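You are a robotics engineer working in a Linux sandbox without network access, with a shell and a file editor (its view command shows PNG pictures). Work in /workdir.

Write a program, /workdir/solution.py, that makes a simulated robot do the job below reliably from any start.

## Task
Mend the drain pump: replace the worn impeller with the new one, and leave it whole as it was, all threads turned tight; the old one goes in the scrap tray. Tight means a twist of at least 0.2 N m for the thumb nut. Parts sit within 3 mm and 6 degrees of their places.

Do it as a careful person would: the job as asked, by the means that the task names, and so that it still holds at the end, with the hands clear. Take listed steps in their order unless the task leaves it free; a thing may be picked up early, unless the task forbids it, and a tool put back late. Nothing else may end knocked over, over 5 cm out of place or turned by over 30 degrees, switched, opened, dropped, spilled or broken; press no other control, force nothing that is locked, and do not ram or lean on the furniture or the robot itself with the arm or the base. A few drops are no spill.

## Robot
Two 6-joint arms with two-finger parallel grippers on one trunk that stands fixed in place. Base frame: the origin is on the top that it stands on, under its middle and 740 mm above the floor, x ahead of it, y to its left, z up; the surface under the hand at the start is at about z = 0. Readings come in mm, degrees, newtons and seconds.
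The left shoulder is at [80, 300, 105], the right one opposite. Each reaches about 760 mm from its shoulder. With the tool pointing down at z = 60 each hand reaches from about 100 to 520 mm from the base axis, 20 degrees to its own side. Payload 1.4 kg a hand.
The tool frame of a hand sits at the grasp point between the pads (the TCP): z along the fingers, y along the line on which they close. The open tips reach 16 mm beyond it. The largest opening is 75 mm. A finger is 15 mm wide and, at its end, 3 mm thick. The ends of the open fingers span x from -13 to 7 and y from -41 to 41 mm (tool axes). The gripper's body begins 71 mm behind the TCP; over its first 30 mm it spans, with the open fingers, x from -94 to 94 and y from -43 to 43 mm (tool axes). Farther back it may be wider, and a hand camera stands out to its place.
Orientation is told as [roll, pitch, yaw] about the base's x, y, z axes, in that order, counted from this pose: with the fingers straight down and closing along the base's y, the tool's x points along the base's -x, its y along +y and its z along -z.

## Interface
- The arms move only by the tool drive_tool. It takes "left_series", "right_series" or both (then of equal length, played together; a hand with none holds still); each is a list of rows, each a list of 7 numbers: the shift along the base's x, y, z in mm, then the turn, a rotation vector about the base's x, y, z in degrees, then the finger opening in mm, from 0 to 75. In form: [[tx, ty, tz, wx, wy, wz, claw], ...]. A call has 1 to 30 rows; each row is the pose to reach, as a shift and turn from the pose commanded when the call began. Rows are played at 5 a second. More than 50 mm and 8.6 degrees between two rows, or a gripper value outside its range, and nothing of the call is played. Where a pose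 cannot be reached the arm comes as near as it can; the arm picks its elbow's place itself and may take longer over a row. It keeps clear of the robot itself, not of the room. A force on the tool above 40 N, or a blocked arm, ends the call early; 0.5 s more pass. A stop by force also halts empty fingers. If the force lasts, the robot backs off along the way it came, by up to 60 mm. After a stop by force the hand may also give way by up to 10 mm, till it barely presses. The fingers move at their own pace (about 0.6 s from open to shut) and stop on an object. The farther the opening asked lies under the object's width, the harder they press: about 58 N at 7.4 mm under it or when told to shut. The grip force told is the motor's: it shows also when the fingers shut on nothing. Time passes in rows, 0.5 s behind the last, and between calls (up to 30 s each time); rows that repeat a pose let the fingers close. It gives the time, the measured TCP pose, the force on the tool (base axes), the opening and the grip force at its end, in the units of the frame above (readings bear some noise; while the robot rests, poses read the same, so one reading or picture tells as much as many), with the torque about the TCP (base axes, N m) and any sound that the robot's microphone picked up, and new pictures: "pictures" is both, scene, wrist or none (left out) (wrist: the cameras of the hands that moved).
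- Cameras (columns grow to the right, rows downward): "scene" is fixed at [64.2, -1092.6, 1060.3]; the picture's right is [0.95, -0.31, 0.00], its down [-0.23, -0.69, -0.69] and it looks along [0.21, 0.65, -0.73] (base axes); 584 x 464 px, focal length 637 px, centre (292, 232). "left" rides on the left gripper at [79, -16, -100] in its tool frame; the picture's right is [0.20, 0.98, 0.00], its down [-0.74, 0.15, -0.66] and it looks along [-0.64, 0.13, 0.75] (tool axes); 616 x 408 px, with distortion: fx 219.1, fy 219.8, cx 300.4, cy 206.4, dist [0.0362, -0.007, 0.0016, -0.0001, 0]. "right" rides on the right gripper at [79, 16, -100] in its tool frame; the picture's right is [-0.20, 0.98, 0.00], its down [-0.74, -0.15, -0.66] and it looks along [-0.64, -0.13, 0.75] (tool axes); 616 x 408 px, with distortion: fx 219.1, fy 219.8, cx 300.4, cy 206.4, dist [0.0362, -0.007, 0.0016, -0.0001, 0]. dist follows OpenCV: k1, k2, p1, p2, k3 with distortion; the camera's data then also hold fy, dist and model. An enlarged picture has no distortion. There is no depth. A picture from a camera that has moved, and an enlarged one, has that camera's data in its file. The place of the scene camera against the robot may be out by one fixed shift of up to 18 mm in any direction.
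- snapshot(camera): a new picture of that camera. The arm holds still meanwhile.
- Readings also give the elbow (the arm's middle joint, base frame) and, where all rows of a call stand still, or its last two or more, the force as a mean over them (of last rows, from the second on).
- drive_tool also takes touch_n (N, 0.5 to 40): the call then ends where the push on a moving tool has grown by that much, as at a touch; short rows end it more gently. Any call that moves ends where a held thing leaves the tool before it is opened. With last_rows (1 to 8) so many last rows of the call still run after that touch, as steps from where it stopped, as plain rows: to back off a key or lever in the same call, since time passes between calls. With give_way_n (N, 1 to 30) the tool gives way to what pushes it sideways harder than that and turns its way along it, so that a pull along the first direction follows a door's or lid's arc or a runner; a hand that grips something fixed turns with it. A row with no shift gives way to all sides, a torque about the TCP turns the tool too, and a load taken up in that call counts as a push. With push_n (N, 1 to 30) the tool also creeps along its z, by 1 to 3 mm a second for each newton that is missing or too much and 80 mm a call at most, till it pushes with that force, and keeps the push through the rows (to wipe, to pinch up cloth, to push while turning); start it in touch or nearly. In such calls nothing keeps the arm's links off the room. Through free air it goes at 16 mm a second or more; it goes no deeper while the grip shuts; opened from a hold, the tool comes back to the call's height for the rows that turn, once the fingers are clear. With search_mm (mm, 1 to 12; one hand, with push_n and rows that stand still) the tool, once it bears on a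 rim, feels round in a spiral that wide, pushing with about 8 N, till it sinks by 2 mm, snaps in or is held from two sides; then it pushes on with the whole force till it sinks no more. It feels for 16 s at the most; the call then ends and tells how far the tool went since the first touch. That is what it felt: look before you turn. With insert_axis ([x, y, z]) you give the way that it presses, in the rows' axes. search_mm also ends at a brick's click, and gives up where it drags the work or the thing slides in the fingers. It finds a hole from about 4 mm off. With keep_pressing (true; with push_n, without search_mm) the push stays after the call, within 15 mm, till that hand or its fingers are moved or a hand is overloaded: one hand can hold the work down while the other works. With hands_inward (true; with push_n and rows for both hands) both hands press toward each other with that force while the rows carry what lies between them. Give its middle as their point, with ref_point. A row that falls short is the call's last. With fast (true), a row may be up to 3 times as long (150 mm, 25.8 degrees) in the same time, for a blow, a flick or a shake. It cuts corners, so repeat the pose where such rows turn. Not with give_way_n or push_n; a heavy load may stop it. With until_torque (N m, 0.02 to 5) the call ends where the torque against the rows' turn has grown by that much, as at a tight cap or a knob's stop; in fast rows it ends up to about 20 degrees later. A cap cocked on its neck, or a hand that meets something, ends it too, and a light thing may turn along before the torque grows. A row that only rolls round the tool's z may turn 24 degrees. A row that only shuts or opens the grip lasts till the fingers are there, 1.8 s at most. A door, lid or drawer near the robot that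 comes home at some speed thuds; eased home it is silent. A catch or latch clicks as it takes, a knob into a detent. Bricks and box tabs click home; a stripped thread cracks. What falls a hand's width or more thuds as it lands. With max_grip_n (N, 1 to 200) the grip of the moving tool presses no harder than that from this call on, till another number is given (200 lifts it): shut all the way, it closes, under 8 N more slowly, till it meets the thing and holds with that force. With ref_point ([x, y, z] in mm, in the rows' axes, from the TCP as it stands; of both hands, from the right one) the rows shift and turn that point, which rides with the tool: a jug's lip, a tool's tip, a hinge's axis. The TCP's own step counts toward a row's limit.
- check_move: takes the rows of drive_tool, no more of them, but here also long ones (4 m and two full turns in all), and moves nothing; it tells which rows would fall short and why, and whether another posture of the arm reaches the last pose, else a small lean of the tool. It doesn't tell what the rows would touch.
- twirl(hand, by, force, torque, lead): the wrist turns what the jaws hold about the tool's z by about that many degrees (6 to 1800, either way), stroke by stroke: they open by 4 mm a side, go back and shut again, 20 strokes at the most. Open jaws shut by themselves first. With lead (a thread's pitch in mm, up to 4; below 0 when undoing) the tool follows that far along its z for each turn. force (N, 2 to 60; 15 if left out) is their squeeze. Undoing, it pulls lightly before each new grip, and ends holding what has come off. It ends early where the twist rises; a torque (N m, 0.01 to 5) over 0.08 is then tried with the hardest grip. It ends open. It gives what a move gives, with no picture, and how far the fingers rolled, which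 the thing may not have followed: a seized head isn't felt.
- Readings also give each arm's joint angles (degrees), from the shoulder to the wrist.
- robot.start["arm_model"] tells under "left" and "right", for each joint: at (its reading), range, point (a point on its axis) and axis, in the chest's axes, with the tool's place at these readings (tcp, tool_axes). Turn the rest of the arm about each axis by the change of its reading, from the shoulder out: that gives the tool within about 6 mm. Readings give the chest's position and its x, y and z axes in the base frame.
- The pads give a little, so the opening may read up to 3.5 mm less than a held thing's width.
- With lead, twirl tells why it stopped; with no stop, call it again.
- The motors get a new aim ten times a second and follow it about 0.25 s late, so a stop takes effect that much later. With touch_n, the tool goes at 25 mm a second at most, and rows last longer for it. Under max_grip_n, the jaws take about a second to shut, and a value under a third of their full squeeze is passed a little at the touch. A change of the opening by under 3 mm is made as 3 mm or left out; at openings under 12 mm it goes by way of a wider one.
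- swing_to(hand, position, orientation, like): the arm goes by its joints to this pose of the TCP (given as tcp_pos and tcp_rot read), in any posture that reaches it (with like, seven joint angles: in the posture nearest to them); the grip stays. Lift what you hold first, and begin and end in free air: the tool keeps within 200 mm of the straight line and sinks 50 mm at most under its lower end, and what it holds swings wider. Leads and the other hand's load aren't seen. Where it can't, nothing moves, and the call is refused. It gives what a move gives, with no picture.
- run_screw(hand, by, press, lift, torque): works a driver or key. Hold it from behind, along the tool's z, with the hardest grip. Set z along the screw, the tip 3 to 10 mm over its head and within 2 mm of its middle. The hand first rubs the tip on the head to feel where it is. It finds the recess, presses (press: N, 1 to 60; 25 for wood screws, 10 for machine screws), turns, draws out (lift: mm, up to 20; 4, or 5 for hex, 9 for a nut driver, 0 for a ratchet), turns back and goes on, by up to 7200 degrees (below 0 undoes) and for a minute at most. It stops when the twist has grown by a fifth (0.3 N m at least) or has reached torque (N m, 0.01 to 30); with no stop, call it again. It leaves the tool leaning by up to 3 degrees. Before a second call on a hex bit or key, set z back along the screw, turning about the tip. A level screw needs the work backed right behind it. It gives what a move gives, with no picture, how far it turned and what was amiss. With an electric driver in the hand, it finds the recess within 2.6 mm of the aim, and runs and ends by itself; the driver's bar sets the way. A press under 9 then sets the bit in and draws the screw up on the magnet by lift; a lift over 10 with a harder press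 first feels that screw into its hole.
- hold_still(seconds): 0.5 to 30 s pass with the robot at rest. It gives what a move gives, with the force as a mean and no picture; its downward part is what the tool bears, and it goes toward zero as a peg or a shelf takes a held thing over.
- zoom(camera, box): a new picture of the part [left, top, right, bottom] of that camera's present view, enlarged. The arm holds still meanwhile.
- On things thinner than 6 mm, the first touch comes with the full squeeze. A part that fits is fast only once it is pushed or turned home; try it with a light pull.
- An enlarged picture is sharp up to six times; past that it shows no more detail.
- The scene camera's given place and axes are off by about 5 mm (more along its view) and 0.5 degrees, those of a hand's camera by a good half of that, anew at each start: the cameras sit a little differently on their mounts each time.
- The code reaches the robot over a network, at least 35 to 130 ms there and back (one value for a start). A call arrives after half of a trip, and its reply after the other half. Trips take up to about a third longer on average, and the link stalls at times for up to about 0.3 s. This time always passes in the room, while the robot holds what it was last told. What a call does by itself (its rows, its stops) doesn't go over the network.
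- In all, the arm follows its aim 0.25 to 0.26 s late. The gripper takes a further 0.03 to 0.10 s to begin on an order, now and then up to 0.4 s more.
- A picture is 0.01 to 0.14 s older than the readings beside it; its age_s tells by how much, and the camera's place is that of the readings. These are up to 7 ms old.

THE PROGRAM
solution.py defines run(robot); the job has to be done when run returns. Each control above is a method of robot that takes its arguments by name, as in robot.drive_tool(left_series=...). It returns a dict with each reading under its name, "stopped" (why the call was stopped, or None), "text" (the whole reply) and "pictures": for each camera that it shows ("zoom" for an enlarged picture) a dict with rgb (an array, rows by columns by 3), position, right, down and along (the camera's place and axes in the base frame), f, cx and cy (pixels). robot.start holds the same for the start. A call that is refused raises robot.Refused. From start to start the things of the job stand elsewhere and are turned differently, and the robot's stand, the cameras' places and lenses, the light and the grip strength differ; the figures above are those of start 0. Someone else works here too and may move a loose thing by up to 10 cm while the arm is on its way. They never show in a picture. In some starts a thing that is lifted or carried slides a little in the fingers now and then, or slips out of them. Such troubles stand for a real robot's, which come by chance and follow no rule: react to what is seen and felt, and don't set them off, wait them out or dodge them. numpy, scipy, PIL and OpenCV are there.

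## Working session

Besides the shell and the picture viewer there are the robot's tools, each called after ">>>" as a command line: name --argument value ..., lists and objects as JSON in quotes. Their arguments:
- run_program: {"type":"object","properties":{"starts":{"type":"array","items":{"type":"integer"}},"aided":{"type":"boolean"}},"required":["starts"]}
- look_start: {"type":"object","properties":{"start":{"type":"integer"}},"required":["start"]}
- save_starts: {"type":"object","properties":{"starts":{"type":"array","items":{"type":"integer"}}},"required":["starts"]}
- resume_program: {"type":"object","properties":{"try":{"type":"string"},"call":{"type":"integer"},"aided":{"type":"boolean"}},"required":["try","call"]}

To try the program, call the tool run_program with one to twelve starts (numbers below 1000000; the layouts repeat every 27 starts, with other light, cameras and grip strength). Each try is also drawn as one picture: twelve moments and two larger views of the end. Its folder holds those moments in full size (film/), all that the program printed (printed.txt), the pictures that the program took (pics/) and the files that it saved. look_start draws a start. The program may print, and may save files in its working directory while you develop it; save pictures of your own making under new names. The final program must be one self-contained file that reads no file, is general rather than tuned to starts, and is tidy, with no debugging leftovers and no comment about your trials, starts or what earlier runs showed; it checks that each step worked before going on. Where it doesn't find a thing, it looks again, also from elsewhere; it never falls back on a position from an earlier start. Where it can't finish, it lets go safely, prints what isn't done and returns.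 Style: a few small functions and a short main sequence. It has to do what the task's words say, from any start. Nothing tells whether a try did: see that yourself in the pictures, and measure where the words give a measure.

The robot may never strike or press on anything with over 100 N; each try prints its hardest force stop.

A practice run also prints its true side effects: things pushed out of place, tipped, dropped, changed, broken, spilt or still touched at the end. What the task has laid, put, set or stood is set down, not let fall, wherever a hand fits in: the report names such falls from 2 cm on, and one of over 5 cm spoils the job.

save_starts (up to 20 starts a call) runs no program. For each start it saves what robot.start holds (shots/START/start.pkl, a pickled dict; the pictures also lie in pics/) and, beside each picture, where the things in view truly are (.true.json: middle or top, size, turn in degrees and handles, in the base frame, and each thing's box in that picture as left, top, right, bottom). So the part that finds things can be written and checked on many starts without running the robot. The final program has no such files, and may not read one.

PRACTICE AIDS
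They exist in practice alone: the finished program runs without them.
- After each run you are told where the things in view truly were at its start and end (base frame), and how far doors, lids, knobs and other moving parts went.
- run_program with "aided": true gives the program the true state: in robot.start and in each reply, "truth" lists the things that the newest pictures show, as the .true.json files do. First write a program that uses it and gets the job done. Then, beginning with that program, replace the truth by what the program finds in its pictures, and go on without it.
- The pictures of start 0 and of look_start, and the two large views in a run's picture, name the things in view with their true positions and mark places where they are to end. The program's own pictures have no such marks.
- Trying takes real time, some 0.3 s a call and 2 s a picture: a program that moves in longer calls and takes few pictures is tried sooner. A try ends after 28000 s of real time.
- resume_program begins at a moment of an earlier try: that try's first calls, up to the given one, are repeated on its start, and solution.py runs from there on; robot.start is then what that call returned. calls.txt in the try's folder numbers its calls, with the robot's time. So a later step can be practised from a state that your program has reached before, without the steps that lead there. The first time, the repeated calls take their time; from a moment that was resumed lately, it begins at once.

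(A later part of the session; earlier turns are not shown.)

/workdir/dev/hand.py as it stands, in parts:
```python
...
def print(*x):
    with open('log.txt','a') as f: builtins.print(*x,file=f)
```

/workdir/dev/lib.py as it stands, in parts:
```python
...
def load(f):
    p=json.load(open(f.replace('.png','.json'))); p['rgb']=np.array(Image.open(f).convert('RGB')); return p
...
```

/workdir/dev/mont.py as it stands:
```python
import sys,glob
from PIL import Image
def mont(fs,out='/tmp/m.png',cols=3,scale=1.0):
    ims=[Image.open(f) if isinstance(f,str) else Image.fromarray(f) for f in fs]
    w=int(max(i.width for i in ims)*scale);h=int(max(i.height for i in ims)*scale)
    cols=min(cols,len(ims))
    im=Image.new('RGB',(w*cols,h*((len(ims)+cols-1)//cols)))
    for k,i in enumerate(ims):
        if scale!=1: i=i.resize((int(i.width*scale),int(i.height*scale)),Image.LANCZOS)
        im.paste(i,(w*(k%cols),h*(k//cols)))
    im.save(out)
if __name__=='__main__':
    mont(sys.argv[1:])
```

```bash
cd /workdir && cat src/60_carry* src/70_nuts* src/80_main*
```

```text
# ---------------------------------------------------------------- taking, setting down and fitting

NEAR, FAR = 4, 18  # mm that a part may be off after a small move and after a long one


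def sight(cell, hand, part, slack, base=None):
    """From one close picture, correct the pose of a part and of the one that it is on or above."""
    base = base or (part.carrier if isinstance(part.carrier, Part) else part)
    middle = 0.6 * part.middle + 0.4 * base.middle
    view = hand.look(middle, norm(part.middle - middle) + max(part.radius, 20) + 8 + 1.5 * slack)
    if not cell.see(hand, view, base, slack, (0, -12, 12) if slack > NEAR and base.period > 15 else (0,)):
        raise base.missing()
    if part is not base and not any(cell.see(hand, view, part, doubt) for doubt in (2, 8)):
        raise part.missing()


def line_up(hand, look, goal, tolerance):
    """Look and move by turns until the hand stands at the pose that `goal` gives."""
    for attempt in range(10):
        look(NEAR if attempt else FAR)
        miss = apply(goal(), GRIP) - apply(hand.pose, GRIP)
        turned = norm(turn_between(hand.pose, goal()))
        note("  miss", miss, turned, hand.sag * 10)  # dev
        if max(norm(miss[:2]), abs(miss[2]) / 2, turned / 2) < tolerance * (1 + 0.15 * attempt):
            return
        hand.reach(goal())
    raise Trouble("the hand does not come to rest where it should")


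def effort(hand, posts, tool, lift):
    return strain(hand, posts, tool, lift) + (joint_angles(hand.name, tool)[5] / 50) ** 2


def plan_grip(cell, part, target):
    """The hand, and its pose in the part's frame, that best serve both to take and to deliver it."""
    options = []
    for hand, lean in itertools.product(cell.hands, (10, 18, 26, 34)):
        posts, grips = cell.posts(hand), [gripping(UP * part.grip, yaw, lean) for yaw in range(0, 360, 15)]
        taking, giving = ([effort(hand, posts, frame @ grip, part.entry + 15) for grip in grips]
                          for frame in (part.pose, target))
        stride = part.period // 15
        options += [(taking[i] + min(giving[i % stride::stride]) + (lean / 15) ** 2 + 3 * (hand is not cell.busy),
                     hand, grip) for i, grip in enumerate(grips)]
    note(" plan", part.name, min(option[0] for option in options))  # dev
    return min(options, key=lambda option: option[0])[1:]


def best_turn(cell, part, target):
    """Of the ways in which a held part may stand at a target, the easiest, in the target's frame."""
    hand, posts = part.carrier, cell.posts(part.carrier)
    return min(part.turns(), key=lambda way: effort(hand, posts, target @ way @ inv(part.local), part.entry + 15))


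def hover(cell, part):
    """Take a hand to where it has a good look at a part."""
    hand, grip = plan_grip(cell, part, part.pose)
    travel(cell, hand, raised(part.pose @ grip, 50), 75)
    return hand


def straddle(cell, hand, part, grip, claw):
    """Bring the open fingers down on both sides of a part."""
    above = part.height - part.grip + 10
    travel(cell, hand, raised(grip(), above + 30), claw)
    line_up(hand, lambda slack: sight(cell, hand, part, slack), lambda: raised(grip(), above), 1.3)
    hand.rise(apply(grip(), GRIP)[2] - apply(hand.pose, GRIP)[2], step=7)


def lift(cell, hand, part):
    """Raise a gripped part. One that is still fast on the pump is only pulled lightly, and left."""
    before, pull = hand.pose[2, 3], 6 + 0.025 * norm(part.middle - hand.shoulder)
    support, local = part.carrier, part.local
    part.settle(part.pose, hand)
    hand.rise(pull, step=4)
    note("  lift", hand.pose[2, 3] - before)  # dev
    if support is cell.pump:
        if hand.pose[2, 3] < before + 3:
            part.carrier, part.local = support, local
            hand.rise(-pull)
            return False
        hand.rise(part.entry + 5, step=4)
    return True


def take(cell, part, target):
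    hand, grip = plan_grip(cell, part, target)
    straddle(cell, hand, part, lambda: part.pose @ grip, part.width + 16)
    sight(cell, hand, part, NEAR)
    hand.set_claw(part.width - 5)
    if not hand.grips or abs(hand.gap - part.width) > 3.5:
        raise part.missing()
    if not lift(cell, hand, part):
        raise Trouble(f"the {part.name} does not come off")


def let_go(part, support):
    hand = part.carrier
    part.settle(part.pose, support)
    hand.set_claw(part.width + 16)
    hand.rise(part.height - part.grip + 25, step=8)


def parking_spot(cell, hand, part):
    """A pose on the bare bench near the pump, with room for the hand and within its easy reach."""
    free = cell.bare.copy()
    for other in cell.standing():
        if other is not part:
            free &= distances(other.middle) > other.radius + (40 if other.rough else 0)
    room = distance_transform_edt(free) * CELL - part.radius
    cost = (distances(cell.pump.middle) + 4 * (abs(distances(hand.shoulder) - 300) - 70).clip(0)
            + 3 * (60 - room).clip(0) + 1000 * (room < 25))
    return upright(*CELLS[np.unravel_index(cost.argmin(), cost.shape)])


def check_bare(cell, hand, part, spot):
    """Make sure that nothing has come to lie where a part is to be set down."""
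    view, near = hand.overview(), distances(place_of(spot)) < part.radius + 8
    eye, solids = place_of(view.camera), hand.body() + placed(part.pose, part.model)
    open_to_view = np.zeros_like(near)
    open_to_view[near] = (first_hit(solids, eye, CELLS[near] - eye)[0] < 0) & view.shows(view.pixel(CELLS[near]))
    covered = binary_opening(open_to_view & ~bare_cells(view), iterations=2)
    note("  covered", covered.sum(), open_to_view.sum(), near.sum())  # dev
    if covered.any():
        cell.bare &= ~covered
        raise Trouble(f"something lies where the {part.name} was to go")


def put_down(cell, part, support, target):
    """Lower a held part onto the pose that `target` gives, until it stands, and let it go."""
    hand, way = part.carrier, best_turn(cell, part, target())
    travel(cell, hand, raised(target() @ way @ inv(part.local), 50))
    sight(cell, hand, part, FAR if support else 2 * NEAR, support)
    if not support:
        check_bare(cell, hand, part, target())
    hand.reach(raised(target() @ way @ inv(part.local), 16))
    held_up = hand.lower(40)
    if held_up < 5:
        raise Trouble(f"the {part.name} found nothing to stand on")
    hand.rise(held_up - 2)
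    let_go(part, support)
    sight(cell, hand, part, 2 * NEAR)


def put_on_pump(cell, part, rests_at):
    """Thread a held part onto its studs or shaft, until it is at most `rests_at` over its seat."""
    hand = part.carrier
    part.seat = part.seat @ best_turn(cell, part, cell.pump.pose @ part.seat)

    def goal():
        return cell.pump.pose @ raised(part.seat, part.entry + 4) @ inv(part.local)

    travel(cell, hand, raised(goal(), 25))
    line_up(hand, lambda slack: sight(cell, hand, part, slack, cell.pump), goal, 0.6)
    note("  lined", true_rel(cell, part))  # dev
    held_up = hand.lower(part.entry + 20)
    sight(cell, hand, part, NEAR, cell.pump)
    note("  inserted", held_up, true_rel(cell, part))  # dev
    if cell.over_seat(part) > rests_at:
        raise Trouble(f"the {part.name} does not go home")
    hand.rise(held_up - 2)
    let_go(part, cell.pump)
    sight(cell, hand, part, NEAR)
    note("  released", true_rel(cell, part))  # dev


# ---------------------------------------------------------------- turning the nuts

PITCH, THREAD = 1.0, 6.0  # mm a turn; height over the seat at which a nut leaves its thread
OPEN, LIGHT, FIRM = 38.0, 22.5, 10.0  # finger openings asked for at a nut
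TWIST = 0.32  # N m, beyond the joints' friction


def plan_strokes(cell, nut):
    """The hand, its lean and the yaws (in the pump's frame) between which it best turns a nut."""
    options = []
    for hand, lean in itertools.product(cell.hands, (10, 15, 20, 25)):
        posts = cell.posts(hand)
        yaws = bearing(nut.middle - hand.shoulder) - yaw_of(cell.pump.pose) + np.arange(-110, 111, 10)
        strains = [strain(hand, posts, cell.pump.pose @ gripping(apply(nut.seat, UP * nut.grip), yaw, lean), 12)
                   for yaw in yaws]
        options += [(max(strains[i - 1:j + 2]) + 500 / (j - i) + (lean / 10) ** 2, hand, lean, yaws[i], yaws[j])
                    for i, j in itertools.combinations(range(1, len(yaws) - 1), 2) if j - i >= 6]
    note(" strokes", [round(float(v)) if not isinstance(v, Hand) else v.name for v in min(options, key=lambda option: option[0])])  # dev
    return min(options, key=lambda option: option[0])[1:]


class Strokes:
    """A hand at a nut that turns it stroke by stroke; `way` is 1 to undo it and -1 to do it up."""

    def __init__(self, cell, nut, way):
        self.cell, self.nut, self.way, self.offset = cell, nut, way, np.zeros(3)
        self.hand, self.lean, *ends = plan_strokes(cell, nut)
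        self.start, self.sweep = ends[way < 0], ends[1] - ends[0]
        self.lead, self.friction = PITCH * self.sweep / 360, []
        straddle(cell, self.hand, nut, lambda: self.grip(self.sweep / 2), OPEN)
        self.go_back(self.sweep / 2, gain=0.9)
        for _ in range(3):
            if norm(self.miss) > 1.5:
                self.go_back(40, gain=0.7)

    @property
    def height(self):
        return self.cell.over_seat(self.nut)

    def grip(self, angle, press=0.0):
        """The tool's pose on the nut, so many degrees into a stroke."""
        point = place_of(self.nut.local) + UP * (self.nut.grip + self.way * PITCH * angle / 360 - press)
        return pose(self.offset) @ self.cell.pump.pose @ gripping(point, self.start + self.way * angle, self.lean)

    def twist(self):
        return -self.way * self.hand.read("ft_torque")[2]

    def way_forth(self, press):
        return [self.grip(a, press) for a in (*np.linspace(0, self.sweep, 1 + int(np.ceil(self.sweep / 20))), self.sweep)]

    def way_back(self, angle):
        """Back to the start of the stroke and a little beyond, so that the joints' friction is taken up."""
        return [self.grip(a) for a in (angle, *np.linspace(angle, -10, 2 + int(angle / 20))[1:], 0)]

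    def go_back(self, angle, gain=0.4):
        self.hand.play(self.way_back(angle), OPEN, fast=True)
        self.correct(gain)

    def correct(self, gain=0.4):
        """See where the nut is now, and centre the next stroke on it."""
        sight(self.cell, self.hand, self.nut, NEAR)
        self.miss = apply(self.grip(0), GRIP) - self.offset - apply(self.hand.pose, GRIP)
        self.offset = self.offset + gain * self.miss
        self.friction.append(self.twist())
        note("  stroke", self.height, self.miss, self.twist(), true('drain pump motor'), true_of(self.nut, self.nut.pose), int(time.time() - DEV['t0']))  # dev

    def quick(self, claw, press=0.0):
        forth, back = self.way_forth(press), self.way_back(self.sweep)
        self.hand.play([self.grip(0)] + forth + back, [OPEN] + [claw] * len(forth) + [OPEN] * len(back), fast=True)
        self.correct()

    def draw_off(self):
        """A stroke with a light pull; tells whether the nut has come off."""
        self.hand.play([self.grip(0)] * 2, [OPEN, LIGHT])
        self.hand.play(self.way_forth(-3), fast=True)
        if lift(self.cell, self.hand, self.nut):
            return True
        self.go_back(self.sweep)
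        return False

    def creep(self, angles, claw, limit, press=0.0):
        """Turn in steps until the twist has grown to a limit; gives the last angle and the twist."""
        self.hand.set_claw(claw)
        for angle in angles:
            self.hand.play([self.grip(angle, press)] * 2, fast=True)
            twist = self.twist() - np.median(self.friction)
            note("   creep", angle, twist, turn_between(self.hand.aim, self.hand.pose)[2], self.hand.read("force"), self.hand.gap)  # dev
            if twist > limit:
                break
        return angle, twist

    def careful(self):
        """A stroke that stops where the nut meets its seat, and then tightens; gives the twist."""
        angle, twist = self.creep(np.arange(12, self.sweep, 12), LIGHT, 0.13)
        if twist > 0.13:
            angle, twist = self.creep(angle + np.arange(0, 21, 2.5), FIRM, TWIST, press=8)
            self.hand.play([self.grip(angle - 2)])
        self.hand.set_claw(OPEN)
        self.go_back(angle)
        return twist


def unscrew(cell, nut):
    """Turn a nut up its thread until the hand has it."""
    strokes = Strokes(cell, nut, 1)
    for turned in np.arange(0, 3600, strokes.sweep):
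        if strokes.height < THREAD - 0.3 - strokes.lead:
            strokes.quick(LIGHT - 2 * (turned > 400 and strokes.height < 0.5))
        elif strokes.draw_off():
            return
    raise Trouble("a thumb nut does not come undone")


def screw_tight(cell, nut):
    strokes = Strokes(cell, nut, -1)
    for _ in np.arange(0, 4500, strokes.sweep):
        if strokes.height > 0.4 + strokes.lead:
            strokes.quick(LIGHT, press=3 * (strokes.height > THREAD - 1))
        elif strokes.careful() > TWIST:
            strokes.hand.rise(30, step=8)
            return
    raise Trouble("a thumb nut does not get tight")


# ---------------------------------------------------------------- the job

def study(cell, part):
    """See from close by how a part of the pump is turned, so that it can be put back that way."""
    hand = hover(cell, part)
    view = hand.look(cell.pump.middle, 110)
    if not cell.see(hand, view, cell.pump, FAR, (0, 120, 240) if part is cell.cover else (0,)):
        raise cell.pump.missing()
    cell.pump.yaws = yaw_of(cell.pump.pose) + np.arange(-45, 46, 15)
    if part is cell.worn:
        if not cell.see(hand, view, part, NEAR, range(0, 60, 10)):
            raise part.missing()
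        cell.new.seat = part.seat = upright(z=PLATE_TOP, yaw=yaw_of(part.local))


def park(cell, part):
    """Take a part off the pump and stand it on the bench."""
    if part.carrier is cell.pump and part in cell.nuts:
        unscrew(cell, part)
    elif part.carrier is cell.pump:
        take(cell, part, parking_spot(cell, cell.busy, part))
    if part.carrier in cell.hands:
        spot = parking_spot(cell, part.carrier, part)
        put_down(cell, part, None, lambda: spot)


def scrap(cell, part):
    """Lay a part in the tray, or see that it still lies there."""
    def floor():
        return raised(cell.tray.pose, 4)

    if part.carrier is cell.tray:
        return sight(cell, hover(cell, part), part, FAR)
    if part.carrier not in cell.hands:
        take(cell, part, floor())
    put_down(cell, part, cell.tray, floor)


def mount(cell, part):
    """Put a part on the pump, and do it up if it is a nut."""
    rests_at = THREAD + 2.5 if part in cell.nuts else 1.5
    if part.carrier not in cell.hands and (part.carrier is not cell.pump or cell.over_seat(part) > rests_at):
        take(cell, part, cell.pump.pose @ part.seat)
    if part.carrier in cell.hands:
        put_on_pump(cell, part, rests_at)
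    if cell.over_seat(part) > rests_at:
        raise Trouble(f"the {part.name} has not gone home")
    if part in cell.nuts:
        screw_tight(cell, part)


def back_on_pump(cell, part):
    """Whether a part that has gone missing over the pump sits on its studs or its shaft."""
    if part.seat is None or norm((part.middle - cell.pump.middle)[:2]) > 100:
        return False
    part.carrier, part.local = cell.pump, raised(part.seat, THREAD / 2)
    with contextlib.suppress(Trouble):
        sight(cell, cell.busy, part, FAR)
    return part.known


def recover(cell):
    """Back off after trouble, and find out where things are."""
    hand = cell.busy
    for part in cell.held(hand):
        if not hand.grips:
            part.settle(part.pose, None)
        part.lost = not hand.grips
    if not cell.held(hand):
        hand.set_claw(np.clip(hand.gap + 12, 45, 75))
    hand.rise(45)
    hand.sync()
    for part in cell.parts:
        if part.lost and not back_on_pump(cell, part):
            find(cell, part)


def persist(cell, step, part):
    """Do a step; after trouble, recover and try again."""
    for attempt in range(6):
        try:
            if attempt:
                recover(cell)
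            save_cell(cell)  # dev
            note("STEP", step.__name__, part.name, "call", DEV['calls'], int(time.time() - DEV['t0']))  # dev
            return step(cell, part)
        except Trouble as trouble:
            note("TROUBLE", trouble)  # dev
            reason = trouble
    raise reason


def plan(cell):
    return ([(study, cell.cover)] + [(park, nut) for nut in cell.nuts]
            + [(park, cell.cover), (study, cell.worn), (scrap, cell.worn), (mount, cell.new), (mount, cell.cover)]
            + [(mount, nut) for nut in cell.nuts] + [(scrap, cell.worn)])


def run(robot):
    cell = Cell(robot)
    survey(cell)
    for step, part in plan(cell):
        persist(cell, step, part)
    travel(cell, cell.busy, cell.busy.home)
    note("DONE", DEV['calls'], int(time.time() - DEV['t0']))  # dev
```

```bash
cd /workdir && cat dev/devtools.py dev/build.sh dev/sum.sh dev/lib.py dev/e20.py; ls dev runs | head -120
```

```text
# ---- dev tools
import pickle, time
from PIL import Image
np.set_printoptions(precision=1, suppress=True, linewidth=220)
DEV = dict(n=0, view=None, truth=[], t0=time.time(), calls=0)
def note(*x):
    with open('log.txt', 'a') as f:
        print(*[round(float(v), 2) if isinstance(v, (float, np.floating)) else v for v in x], file=f)
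def mark(view, points, agree):
    if DEV['view'] is not view:
        DEV['view'] = view; DEV['n'] += 1; DEV['im'] = view.rgb.copy()
    for u, g in zip(view.pixel(points), agree):
        cv2.circle(DEV['im'], (int(round(u[0])), int(round(u[1]))), 1, (0, 255, 0) if g else (255, 0, 255), -1)
    Image.fromarray(DEV['im']).save('fit%03d.jpg' % DEV['n'], quality=80)
def seen_truth(reply):
    DEV['truth'] = reply.get('truth', []); DEV['calls'] += 1
def true(*names):
    return [(*[int(v) for v in x['centre']], int(x['yaw']), x['tilt']) for x in DEV['truth'] if x['name'] in names]
def true_of(part, frame):
    t = true({'pump': 'drain pump motor', 'cover': 'pump cover'}.get(part.name, part.name))
    return min(t, key=lambda x: norm(np.array(x[:2]) - place_of(frame)[:2])) if t else ''
def trace(h, n, options):
    DEV['calls'] += 1
    extra = ' | '.join(l for l in h.reply['text'].split('\n') if not l.startswith(('clock', 'left_', 'right_', 'chest', 'right joints allow', 'left joints allow')))
    note('    .' if not extra.strip() else '  !!', DEV['calls'], h.reply['clock'], h.name[0], n, h.read('tcp_pos'), 'lag', place_of(h.pose) - place_of(h.aim), 'F', h.read('force'), 'T', (h.read('ft_torque') * 100).astype(int), 'gap', h.gap, float(h.read('gripper_force')), options or '', extra)
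def euler(T): return Rotation.from_matrix(T[:3, :3]).as_euler('xyz', degrees=True)
def save_cell(cell, name=None):
    cams = cell.hands + [cell.scene]; robot = cams[0].robot
    keep = [(c, dict(c.__dict__)) for c in cams]
    for c in cams:
        c.robot = None
        if hasattr(c, 'reply'): c.reply = {k: v for k, v in c.reply.items() if k not in ('pictures', 'arm_model')}
    def plain(o):
        d = dict(o.__dict__)
        for k in ('model', 'rough', 'lens', 'robot'): d.pop(k, None)
        if 'carrier' in d: d['carrier'] = None if o.carrier is None else (cell.parts + cell.hands).index(o.carrier)
        return d
    data = dict(parts=[plain(p) for p in cell.parts], cams=[plain(c) for c in cams], lens=[dict(c.lens.__dict__, rgb=None, looks=None) for c in cams],
                busy=cell.hands.index(cell.busy), bare=np.packbits(cell.bare), clutter=cell.clutter)
    for c, d in keep: c.__dict__.update(d)
    pickle.dump(data, open(name or 'cell%04d.pkl' % DEV['calls'], 'wb'))
def load_cell(robot, path):
    data = pickle.load(open(path, 'rb'))
    class Fake: pass
    fake = Fake(); fake.start = pickle.load(open('/workdir/shots/0/start.pkl', 'rb'))
    cell = Cell(fake)
    for p, d in zip(cell.parts, data['parts']):
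        p.local, p.seat, p.lost, p.yaws = d['local'], d['seat'], d['lost'], d['yaws']; p.carrier = None if d['carrier'] is None else (cell.parts + cell.hands)[d['carrier']]
    for c, d, l in zip(cell.hands + [cell.scene], data['cams'], data['lens']):
        c.__dict__.update(d); c.robot = robot; c.lens.__dict__.update(l)
    cell.busy = cell.hands[data['busy']]; cell.clutter = data['clutter']
    cell.bare = np.unpackbits(data['bare'])[:cell.bare.size].reshape(cell.bare.shape).astype(bool)
    return cell
def true_rel(cell, part):
    rel = inv(cell.pump.pose @ part.seat) @ part.pose
    t, p = true_of(part, part.pose), true('drain pump motor')
    out = 'seen %s %s' % (place_of(rel), euler(rel))
    if t and p:
        P = upright(*p[0][:2], 0, p[0][3] * 0 + [x['yaw'] for x in DEV['truth'] if x['name'] == 'drain pump motor'][0])
        out += ' true %s pump %s' % (t, p[0])
    return out
def resume(robot, path, first):
    cell = load_cell(robot, path)
    for step, part in plan(cell)[first:]:
        persist(cell, step, part)
    travel(cell, cell.busy, cell.busy.home)
    note("DONE")
#!/bin/bash
# build.sh [experiment]: dev build; build.sh final: clean build
cd /workdir
if [ "$1" = final ]; then cat src/*.py | grep -v '# dev$' > solution.py
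else cat src/*.py dev/devtools.py ${1:+dev/$1.py} > solution.py; fi
python3 -m py_compile solution.py
#!/bin/bash
# sum.sh NNN : short summary of runs
for d in /workdir/runs/$1_*; do echo "== $d"; grep -E '^(STEP|TROUBLE|DONE|  !!| strokes)' $d/log.txt | cut -c1-${2:-170}; tail -${3:-4} $d/printed.txt | cut -c1-200; done
# offline helpers: exec(open('dev/lib.py').read())
import glob,json,sys,os
sys.path.insert(0,'/workdir/dev')
for _f in sorted(glob.glob('/workdir/src/*.py'))+['/workdir/dev/devtools.py']: exec(compile(open(_f).read(),_f,'exec'))
from mont import mont
from scipy.optimize import least_squares
def note(*x): print(*[round(float(v), 2) if isinstance(v, (float, np.floating)) else v for v in x])
def mark(view,points,agree):
    im=getattr(view,'im',None)
    if im is None: im=view.im=view.rgb.copy()
    for u,g in zip(view.pixel(points),agree): cv2.circle(im,(int(round(u[0])),int(round(u[1]))),1,(0,255,0) if g else (255,0,255),-1)
def load(f):
    p=json.load(open(f.replace('.png','.json'))); p['rgb']=np.array(Image.open(f).convert('RGB')); return p
def bundle(views,build,D,free,rounds=4,slack=(12,4,4),cols=3):
    """views: [View, guess, others]"""
    for it in range(rounds):
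        m=build(D); data=[]
        for v in views:
            v[0].im=None
            T,q=fit(v[0],m,v[1],v[2],slack if it==0 else (2,1,1)); v[1]=T
            if it in (0,rounds-1): print(place_of(T),euler(T),round(q,2))
            sol=placed(T,m); pts,nor,st=visible_edges(v[0],sol,list(v[2])); px=v[0].pixel(pts)
            off,tr=nearest_edges(edge_response(v[0],px,nor,st,10),np.zeros(len(pts)),4 if it<rounds-2 else 2)
            # reference: nearest hull edge of owner
            refs=[]
            cand=[]
            for i,s in enumerate(sol):
                ring=cv2.convexHull(v[0].pixel(s.points).astype(np.float32),returnPoints=False)[:,0]
                cand+=[(i,a,b) for a,b in zip(ring,np.roll(ring,-1))]
            A=np.array([sol[i].points[a] for i,a,b in cand]);B=np.array([sol[i].points[b] for i,a,b in cand])
            for p in pts:
                t=(((p-A)*(B-A)).sum(1)/(((B-A)**2).sum(1)+1e-9)).clip(0,1); k=norm(A+(B-A)*t[:,None]-p,axis=1).argmin(); refs.append((*cand[k],t[k]))
            data.append((refs,px+nor*off[:,None],nor,tr))
        cache={}
        def res(x):
            key=tuple(x[:len(free)])
            if key not in cache:
                m=build({**D,**dict(zip(free,x))}); cache[key]=[np.array([m[i].points[a]*(1-t)+m[i].points[b]*t for i,a,b,t in d[0]]) for d in data]
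            out=[]
            for j,(v,(refs,tg,nor,tr)) in enumerate(zip(views,data)):
                c=x[len(free)+6*j:][:6]; T=pose(c[:3])@swung(v[1],apply(v[1],np.mean(cache[key][j],0)),c[3:])
                out.append(((v[0].pixel(apply(T,cache[key][j]))-tg)*nor).sum(1)*tr)
            return np.concatenate(out+[(x[:len(free)]-[D[k] for k in free])*.5])
        if free:
            s=least_squares(res,np.r_[[D[k] for k in free],np.zeros(6*len(views))],loss='cauchy',f_scale=1.,max_nfev=8,x_scale=1.)
            D.update(zip(free,s.x)); print({k:round(float(D[k]),2) for k in free})
    mont([v[0].im for v in views],cols=cols)
def look_at(view,u,v,r=3): return (view.looks[v-r:v+r+1,u-r:u+r+1].mean((0,1))/LOOK_WEIGHT).round(2).tolist()

DEV['n']=0
def zooms(run):
    return sorted(glob.glob('/workdir/runs/%s/pics/*zoom*.png'%run), key=lambda f:int(os.path.basename(f).split('_')[0]))
def run(robot):
    cell = Cell(robot); rng = np.random.default_rng(1); out = []
    for hand in cell.hands:
        hand.rise(40); hand.play([hand.home]); hand.sync()
        az = bearing(place_of(hand.home) - hand.shoulder)
        for R, z, lean, roll in ((210, 200, 15, 0), (300, 190, 25, 0), (230, 180, 15, 50)):
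            base = joint_angles(hand.name, gripping(hand.shoulder * (1, 1, 0) + turn(UP * az) @ (R, 0, z), az + roll, lean))
            hand.play([arm_frames(hand.name, base)[-1]])
            for k in range(8):
                way = rng.choice([-1, 1], 6) if k % 2 == 0 else -way
                hand.play([arm_frames(hand.name, base - way * s)[-1] for s in ((2, 2, 1.4, .8, .4, .2, 0) if k < 4 else (3, 3, 0))])
                out.append((hand.name, R, way, joint_angles(hand.name, hand.aim) - joint_angles(hand.name, hand.pose)))
        hand.play([hand.home])
    pickle.dump(out, open('fr.pkl', 'wb'))
dev:
base.py
build.sh
data.py
devtools.py
e1.py
e10.py
e11.py
e12.py
e13.py
e14.py
e15.py
e16.py
e17.py
e18.py
e19.py
e2.py
e20.py
e3.py
e4.py
e5.py
e6.py
e7.py
e8.py
e9.py
hand.py
lib.py
mk.sh
mod.py
mont.py
sum.sh
t1.py
t2.py
vis.py

runs:
002_start1
004_start3
005_start0
006_start0
007_start1
007_start12
007_start14
007_start16
007_start18
007_start22
007_start25
007_start26
007_start4
007_start5
007_start7
007_start9
008_start1
009_start1
010_start1
011_start1
012_start1009
012_start118
012_start28
012_start58
013_start58
014_start58
015_start58
016_start58
017_start58
018_start58
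019_start58
020_start1009
020_start58
021_start58
022_start58
023_start1
023_start10
023_start13
023_start14
023_start19
023_start21
023_start23
023_start25
023_start5
023_start9
024_start10
024_start13
024_start19
024_start5
025_start10
025_start19
025_start4
025_start5
026_start5
027_start5
028_start10
028_start19
028_start4
028_start5
029_start27
029_start29
029_start31
029_start39
```

View /workdir/start0/pics/000_scene.png

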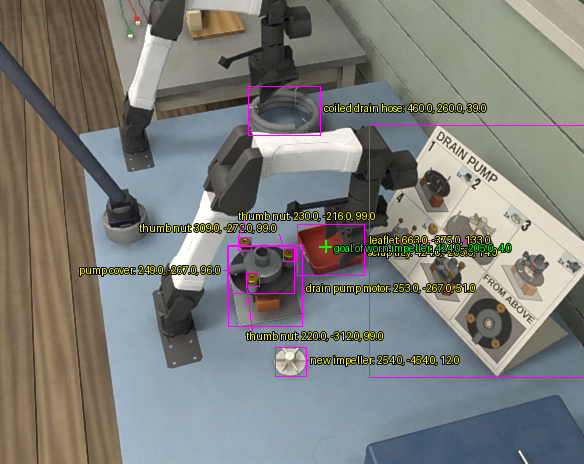

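```bash
cd /workdir && cat > /tmp/fr.py <<'E'
import pickle,glob,numpy as np
np.set_printoptions(precision=2,suppress=True,linewidth=200)
for f in sorted(glob.glob('runs/029*/fr.pkl')):
    d=pickle.load(open(f,'rb')); print(f)
    for h in ('left','right'):
        for R in (210,300,230):
            rows=[x for x in d if x[0]==h and x[1]==R]
            W=np.array([x[2] for x in rows]);E=np.array([x[3] for x in rows])
            out=[]
            for sl in (slice(0,4),slice(4,8)):
                w,e=W[sl],E[sl]
                m=e.mean(0); s=(w*(e-m)).mean(0); r=(e-m-w*s).std(0)
                out.append((m,s,r))
            print(' ',h[0],R,'mean',out[0][0],'stic',out[0][1],'res',out[0][2],'| fast stic',out[1][1],'res',out[1][2])
E
python3 /tmp/fr.py
```

```text
runs/029_start27/fr.pkl
  l 210 mean [ 0.1   0.34 -0.39  0.31 -0.01  0.06] stic [0.19 0.38 0.45 0.42 0.49 0.48] res [0.12 0.07 0.12 0.15 0.13 0.03] | fast stic [0.37 0.18 0.34 0.54 0.43 0.37] res [0.04 0.07 0.18 0.11 0.11 0.11]
  l 300 mean [-0.18 -0.15 -0.08  0.01  0.34 -0.  ] stic [0.21 0.5  0.47 0.38 0.49 0.46] res [0.07 0.09 0.17 0.22 0.03 0.18] | fast stic [0.18 0.87 0.2  0.77 0.22 0.32] res [0.08 0.25 0.6  0.39 0.12 0.05]
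  l 230 mean [ 0.16 -0.29 -0.01 -0.1  -0.15  0.51] stic [0.44 0.49 0.72 0.61 0.6  0.57] res [0.09 0.04 0.13 0.03 0.12 0.11] | fast stic [0.36 0.66 0.82 0.63 0.56 0.7 ] res [0.25 0.39 0.4  0.4  0.09 0.32]
  r 210 mean [-0.06 -0.18 -0.06 -0.13  0.12 -0.07] stic [0.04 0.38 0.5  0.49 0.31 0.44] res [0.23 0.13 0.11 0.06 0.22 0.21] | fast stic [-0.11  0.37  0.43  0.28  0.57  0.35] res [0.21 0.24 0.15 0.12 0.28 0.53]
  r 300 mean [ 0.03 -0.99  0.93 -1.09 -0.08  0.02] stic [0.1  0.45 0.56 0.35 0.39 0.17] res [0.18 0.07 0.16 0.14 0.32 0.22] | fast stic [0.25 0.63 0.27 0.65 0.39 0.63] res [0.05 0.38 0.42 0.26 0.07 0.14]
  r 230 mean [-0.76 -0.15  0.03 -0.32  1.04 -0.05] stic [0.26 0.33 0.46 0.39 0.41 0.42] res [0.07 0.08 0.16 0.13 0.03 0.26] | fast stic [0.16 0.35 0.66 0.58 0.34 0.47] res [0.17 0.14 0.27 0.16 0.06 0.16]
runs/029_start29/fr.pkl
  l 210 mean [-0.05 -0.3   0.23 -0.43  0.08 -0.13] stic [0.27 0.45 0.37 0.54 0.36 0.3 ] res [0.04 0.09 0.25 0.12 0.08 0.12] | fast stic [0.21 0.42 0.58 0.29 0.41 0.45] res [0.11 0.08 0.25 0.14 0.07 0.14]
  l 300 mean [ 0.09 -0.04 -0.22 -0.01 -0.06  0.07] stic [0.35 0.52 0.44 0.36 0.41 0.25] res [0.1  0.06 0.12 0.09 0.17 0.05] | fast stic [ 0.39  1.03  0.37  0.81  0.03 -0.1 ] res [0.24 0.07 0.61 0.23 0.24 0.22]
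  l 230 mean [ 0.42 -0.02 -0.14 -0.09 -0.62  1.01] stic [0.33 0.56 0.67 0.44 0.49 0.37] res [0.15 0.1  0.09 0.14 0.14 0.13] | fast stic [0.36 0.41 0.5  0.33 0.5  0.42] res [0.11 0.08 0.21 0.15 0.06 0.08]
  r 210 mean [-0.04 -0.25  0.11 -0.23 -0.01 -0.05] stic [0.25 0.36 0.47 0.48 0.45 0.39] res [0.1  0.09 0.07 0.03 0.04 0.1 ] | fast stic [-0.    0.58  0.37  0.42  0.71  0.55] res [0.21 0.12 0.35 0.41 0.2  0.32]
  r 300 mean [-0.04  0.03 -0.21  0.26 -0.02  0.25] stic [0.2  0.6  0.29 0.35 0.36 0.22] res [0.08 0.21 0.15 0.14 0.05 0.04] | fast stic [0.15 0.63 0.35 0.62 0.33 0.46] res [0.17 0.17 0.26 0.28 0.07 0.1 ]
  r 230 mean [ 0.2   0.16 -0.39  0.1  -0.2   0.42] stic [0.18 0.44 0.55 0.49 0.49 0.18] res [0.2  0.09 0.1  0.11 0.24 0.21] | fast stic [0.12 0.6  0.67 0.1  0.05 0.79] res [0.4  0.1  0.34 0.34 0.63 1.03]
runs/029_start31/fr.pkl
  l 210 mean [-0.03 -0.23  0.03 -0.1   0.06 -0.02] stic [0.16 0.47 0.39 0.45 0.42 0.29] res [0.08 0.19 0.18 0.13 0.1  0.09] | fast stic [0.23 0.22 0.38 0.44 0.27 0.48] res [0.06 0.12 0.12 0.06 0.02 0.15]
  l 300 mean [-0.04 -0.32  0.13 -0.23  0.07  0.28] stic [0.24 0.62 0.35 0.36 0.48 0.37] res [0.12 0.14 0.1  0.15 0.11 0.17] | fast stic [0.19 0.5  0.4  0.4  0.27 0.27] res [0.13 0.08 0.05 0.13 0.13 0.13]
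  l 230 mean [-0.28 -0.27  0.16 -0.26  0.32  0.07] stic [0.34 0.48 0.52 0.4  0.51 0.54] res [0.13 0.16 0.22 0.17 0.07 0.14] | fast stic [0.25 0.39 0.46 0.35 0.27 0.2 ] res [0.07 0.29 0.23 0.01 0.29 1.16]
  r 210 mean [-0.01  0.15 -0.21  0.16  0.09 -0.05] stic [0.31 0.38 0.5  0.34 0.45 0.21] res [0.08 0.06 0.04 0.09 0.19 0.11] | fast stic [0.18 0.34 0.49 0.4  0.3  0.24] res [0.16 0.09 0.16 0.13 0.12 0.13]
  r 300 mean [ 0.09 -0.2   0.01 -0.12 -0.27  0.31] stic [0.17 0.49 0.47 0.45 0.39 0.3 ] res [0.02 0.08 0.05 0.07 0.03 0.06] | fast stic [0.06 0.57 0.43 0.5  0.16 0.59] res [0.06 0.18 0.19 0.19 0.24 0.29]
  r 230 mean [-0.12 -0.7   0.43 -0.66  0.06  0.85] stic [0.22 0.34 0.5  0.39 0.43 0.26] res [0.1  0.08 0.01 0.04 0.04 0.2 ] | fast stic [0.21 0.41 0.59 0.38 0.34 0.31] res [0.03 0.04 0.11 0.07 0.08 0.09]
runs/029_start39/fr.pkl
  l 210 mean [-0.06  0.02 -0.17 -0.03  0.04 -0.06] stic [0.25 0.41 0.43 0.53 0.45 0.45] res [0.11 0.18 0.18 0.04 0.07 0.17] | fast stic [0.23 0.33 0.43 0.47 0.35 0.55] res [0.09 0.22 0.2  0.06 0.1  0.12]
  l 300 mean [ 0.    0.03 -0.2  -0.01  0.03 -0.07] stic [0.27 0.52 0.57 0.45 0.54 0.45] res [0.14 0.06 0.05 0.06 0.09 0.15] | fast stic [0.33 0.42 0.59 0.28 0.35 0.45] res [0.15 0.08 0.11 0.11 0.1  0.21]
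  l 230 mean [-0.1  -0.06 -0.18  0.14  0.21 -0.13] stic [0.54 0.46 0.64 0.57 0.6  0.58] res [0.24 0.04 0.1  0.09 0.24 0.3 ] | fast stic [0.34 0.18 0.45 0.27 0.38 0.78] res [0.21 0.06 0.07 0.26 0.23 0.41]
  r 210 mean [-0.13  0.02 -0.07 -0.08  0.07 -0.15] stic [0.44 0.3  0.53 0.52 0.64 0.48] res [0.1  0.14 0.07 0.02 0.01 0.24] | fast stic [0.29 0.36 0.52 0.45 0.42 0.53] res [0.03 0.17 0.25 0.17 0.13 0.21]
  r 300 mean [ 0.04 -0.15 -0.15 -0.05 -0.16  0.01] stic [0.21 0.42 0.53 0.46 0.4  0.33] res [0.1  0.03 0.09 0.14 0.06 0.04] | fast stic [ 0.39  0.65 -0.03  0.78  0.62  0.45] res [0.2  0.59 0.83 0.56 0.16 0.11]
  r 230 mean [ 0.07  0.01 -0.2   0.08 -0.11  0.31] stic [0.22 0.36 0.56 0.48 0.49 0.51] res [0.14 0.2  0.13 0.05 0.07 0.16] | fast stic [0.01 0.18 0.85 0.43 0.18 0.77] res [0.24 0.36 0.14 0.4  0.35 0.72]
```

```bash
cd /workdir && cat tab.py | head -30; python3 tab.py | cut -c1-260 | head -45; tail -30 runs/028_start5/printed.txt; ls runs/028_start5 | head -30
```

```text
import json,pickle,numpy as np
for s in range(40):
    T={}
    for c in('scene','left','right'):
        for x in json.load(open(f'shots/{s}/pics/000_{c}.true.json'))['things']:
            T[x['name']]=x
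    st=pickle.load(open(f'shots/{s}/start.pkl','rb'))
    def f(n):
        x=T.get(n)
        return '%4d %4d %4d'%(x['centre'][0],x['centre'][1],x['yaw']) if x else '      -       '
    print('%2d'%s,'pump',f('drain pump motor'),'|imp',f('new impeller'),'|tray',f('scrap tray'),'|leaf',f('leaflet'),'|hose',f('coiled drain hose'),'|case',f('tool case'),'|L',np.round(st['left_tcp_pos']),'R',np.round(st['right_tcp_pos']), set(T)-{'drain pump motor','new impeller','scrap tray','leaflet','coiled drain hose','tool case','thumb nut','pump cover','pump scrap'} or '')
 0 pump  253 -267  -95 |imp  254 -454 -139 |tray  424 -205  -88 |leaf  663 -375  -76 |hose  460  260  -90 |case       -        |L [396. 295. 113.] R [ 398. -296.  119.] 
 1 pump  290 -362  -47 |imp  466 -344 -158 |tray       -        |leaf       -        |hose  460  210  -90 |case  470 -830   -2 |L [396. 295. 112.] R [ 188. -625.  117.] 
 2 pump  216 -115  -18 |imp  479 -357 -171 |tray  430  -73  -22 |leaf  676 -241  -90 |hose  460  310  -90 |case  470 -730   -2 |L [397. 294. 108.] R [ 399. -295.  119.] 
 3 pump  387 -258 -119 |imp  402 -433   -9 |tray  310  -64  -87 |leaf       -        |hose  410  260  -90 |case  420 -780   -2 |L [397. 295. 118.] R [ 160. -542.  124.] 
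 4 pump  215  -66  -72 |imp  215 -278  -96 |tray  402 -202  113 |leaf  681 -319  -89 |hose  460  310  -90 |case  470 -730   -2 |L [397. 295. 114.] R [ 396. -296.  120.] 
 5 pump  456 -314 -106 |imp  245 -280   28 |tray  395  -99 -111 |leaf       -        |hose  460  210  -90 |case  470 -830   -2 |L [396. 295. 114.] R [ 188. -629.  118.] 
 6 pump  455 -342  -77 |imp  282 -441   29 |tray       -        |leaf       -        |hose  460  210  -90 |case  470 -830   -2 |L [397. 295. 113.] R [ 185. -624.  121.] 
 7 pump  379 -368 -144 |imp  382 -564  -25 |tray  285 -120 -104 |leaf       -        |hose  460  210  -90 |case  470 -830   -2 |L [398. 294. 114.] R [ 164. -542.  127.] 
 8 pump  290 -397 -130 |imp  457 -404   27 |tray  344 -122  -88 |leaf       -        |hose  410  210  -90 |case  420 -830   -2 |L [398. 295. 113.] R [ 188. -629.  123.] 
 9 pump  210  -64  -57 |imp  433   -3  -50 |tray  379  191 -116 |leaf  630 -126  -79 |hose  410  460  -90 |case  420 -580   -2 |L [396. 296. 113.] R [ 397. -296.  120.] 
10 pump  302  135   21 |imp  458  190  178 |tray  224  -88  -29 |leaf  379  359   -2 |hose       -        |case       -        |L [388. 220. 124.] R [ 398. -296.  126.] 
11 pump  389 -287  -89 |imp  415 -478  -22 |tray  365  -61  -81 |leaf  708 -359  -94 |hose  460  210  -90 |case       -        |L [395. 295. 120.] R [ 398. -290.  122.] {'worn impeller'}
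12 pump  240  -88  -55 |imp  366 -333  -79 |tray  475  -25  -69 |leaf  692 -130  -96 |hose  460  410  -90 |case  470 -630   -2 |L [398. 295. 118.] R [ 398. -295.  128.] 
13 pump  202   23 -162 |imp  167 -186  140 |tray  425  126 -120 |leaf  425 -332 -126 |hose  686  247 -135 |case  -42 -495  -47 |L [393. 295. 119.] R [ 307. -296.  125.] 
14 pump  368 -318 -118 |imp  419 -577  163 |tray  307 -112 -121 |leaf       -        |hose  460  210  -90 |case  470 -830   -2 |L [399. 295. 108.] R [ 161. -539.  125.] 
15 pump  211 -102  -82 |imp  243 -465 -163 |tray  387 -217  -20 |leaf  600 -229  -86 |hose  360  310  -90 |case  370 -730   -2 |L [392. 296. 117.] R [ 394. -295.  123.] {'worn impeller'}
16 pump  234  -61   17 |imp  458  137  107 |tray  302  163   19 |leaf  382  382    2 |hose       -        |case       -        |L [394. 295. 115.] R [ 397. -295.  119.] 
17 pump  329 -281  -96 |imp  310 -444  -39 |tray  397  -58  -94 |leaf  622 -405 -102 |hose  460  210  -90 |case       -        |L [397. 294. 118.] R [ 385. -221.  125.] 
18 pump  238 -155  -87 |imp  360 -432  119 |tray  441 -242  107 |leaf  672 -241  -90 |hose  410  310  -90 |case  420 -730   -2 |L [398. 295. 122.] R [ 399. -296.  126.] 
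19 pump  345 -144 -149 |imp  300   79  113 |tray  567   34   97 |leaf  352 -363 -179 |hose       -        |case       -        |L [397. 295. 115.] R [ 393. -217.  121.] {'worn impeller'}
20 pump  316 -333 -137 |imp  333 -496   73 |tray  341  -94  -59 |leaf  670 -339  -79 |hose  460  210  -90 |case       -        |L [398. 295. 114.] R [ 393. -295.  120.] {'worn impeller'}
21 pump  353  137   -2 |imp  342  -22  -67 |tray  160  101  -23 |leaf  458  343   -4 |hose       -        |case       -        |L [388. 221. 120.] R [ 396. -296.  126.] 
22 pump  388 -309 -100 |imp  297 -539 -131 |tray  413 -125  -82 |leaf  635 -284  -87 |hose  460  210  -90 |case       -        |L [395. 295. 118.] R [ 397. -302.  124.] {'worn impeller'}
23 pump  382 -119 -135 |imp  245  -20   56 |tray  330  144 -109 |leaf  431 -352 -135 |hose  686  247 -135 |case       -        |L [397. 295. 113.] R [ 387. -221.  120.] 
24 pump  279   35 -166 |imp  354 -143  116 |tray  560  -76 -176 |leaf  439 -342 -172 |hose       -        |case       -        |L [397. 295. 112.] R [ 387. -221.  119.] 
25 pump  386 -292  -60 |imp  188 -411  -53 |tray  361  -79 -109 |leaf       -        |hose  360  210  -90 |case  370 -830   -2 |L [398. 295. 110.] R [ 158. -540.  134.] 
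26 pump  254  -76  -62 |imp  390 -239   -2 |tray  362  199 -117 |leaf  606   85 -104 |hose  410  460  -90 |case  420 -580   -2 |L [396. 295. 113.] R [ 397. -295.  119.] 
27 pump  253 -267  -95 |imp  254 -454 -139 |tray  424 -205  -88 |leaf  663 -375  -76 |hose  460  260  -90 |case       -        |L [396. 295. 113.] R [ 398. -295.  119.] 
28 pump  290 -362  -47 |imp  466 -344 -158 |tray       -        |leaf       -        |hose  460  210  -90 |case  470 -830   -2 |L [396. 295. 113.] R [ 188. -625.  117.] 
29 pump  216 -115  -18 |imp  479 -357 -171 |tray  430  -73  -22 |leaf  676 -241  -90 |hose  460  310  -90 |case  470 -730   -2 |L [398. 294. 108.] R [ 399. -295.  119.] 
30 pump  387 -258 -119 |imp  402 -433   -9 |tray  310  -64  -87 |leaf       -        |hose  410  260  -90 |case  420 -780   -2 |L [397. 295. 118.] R [ 160. -542.  124.] 
31 pump  215  -66  -72 |imp  215 -278  -96 |tray  402 -202  113 |leaf  681 -319  -89 |hose  460  310  -90 |case  470 -730   -2 |L [397. 295. 114.] R [ 396. -296.  120.] 
32 pump  456 -315 -105 |imp  245 -280   28 |tray  395  -99 -111 |leaf       -        |hose  460  210  -90 |case  470 -830   -2 |L [396. 295. 114.] R [ 190. -628.  117.] 
33 pump  455 -342  -77 |imp  282 -441   29 |tray       -        |leaf       -        |hose  460  210  -90 |case  470 -830   -2 |L [397. 295. 113.] R [ 185. -624.  121.] 
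34 pump  379 -368 -144 |imp  382 -564  -25 |tray  285 -120 -104 |leaf       -        |hose  460  210  -90 |case  470 -830   -2 |L [398. 295. 114.] R [ 164. -542.  127.] 
35 pump  290 -397 -130 |imp  457 -404   27 |tray  344 -122  -88 |leaf       -        |hose  410  210  -90 |case  420 -830   -2 |L [398. 295. 113.] R [ 188. -629.  125.] 
36 pump  210  -64  -57 |imp  433   -3  -50 |tray  379  191 -116 |leaf  630 -126  -79 |hose  410  460  -90 |case  420 -580   -2 |L [396. 295. 113.] R [ 397. -296.  119.] 
37 pump  302  135   21 |imp  458  190  178 |tray  224  -88  -29 |leaf  379  359   -2 |hose       -        |case       -        |L [388. 219. 124.] R [ 398. -296.  126.] 
38 pump  389 -287  -89 |imp  415 -478  -22 |tray  365  -61  -81 |leaf  708 -359  -94 |hose  460  210  -90 |case       -        |L [395. 295. 120.] R [ 398. -290.  122.] {'worn impeller'}
39 pump  240  -88  -55 |imp  366 -333  -79 |tray  475  -25  -69 |leaf  692 -130  -96 |hose  460  410  -90 |case  470 -630   -2 |L [397. 295. 118.] R [ 399. -295.  128.] 
Traceback (most recent call last):
  File "solution.py", line 1196, in run
    persist(cell, step, part)
    ~~~~~~~^^^^^^^^^^^^^^^^^^
  File "solution.py", line 1183, in persist
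    raise reason
  File "solution.py", line 1176, in persist
    recover(cell)
    ~~~~~~~^^^^^^
  File "solution.py", line 1168, in recover
    find(cell, part)
    ~~~~^^^^^^^^^^^^
  File "solution.py", line 782, in find
    raise Trouble(f"the {part.name} is not to be found")
<run_path>.Trouble: the cover is not to be found
calls.txt
cell0032.pkl
cell0034.pkl
cell0089.pkl
cell0136.pkl
cell0198.pkl
cell0252.pkl
cell0276.pkl
cell0376.pkl
cell0580.pkl
cell0582.pkl
cell0606.pkl
cell0640.pkl
film
film.png
fit001.jpg
fit002.jpg
fit003.jpg
fit004.jpg
fit005.jpg
fit006.jpg
fit007.jpg
fit008.jpg
fit009.jpg
fit010.jpg
fit011.jpg
fit012.jpg
fit013.jpg
fit014.jpg
fit015.jpg
```

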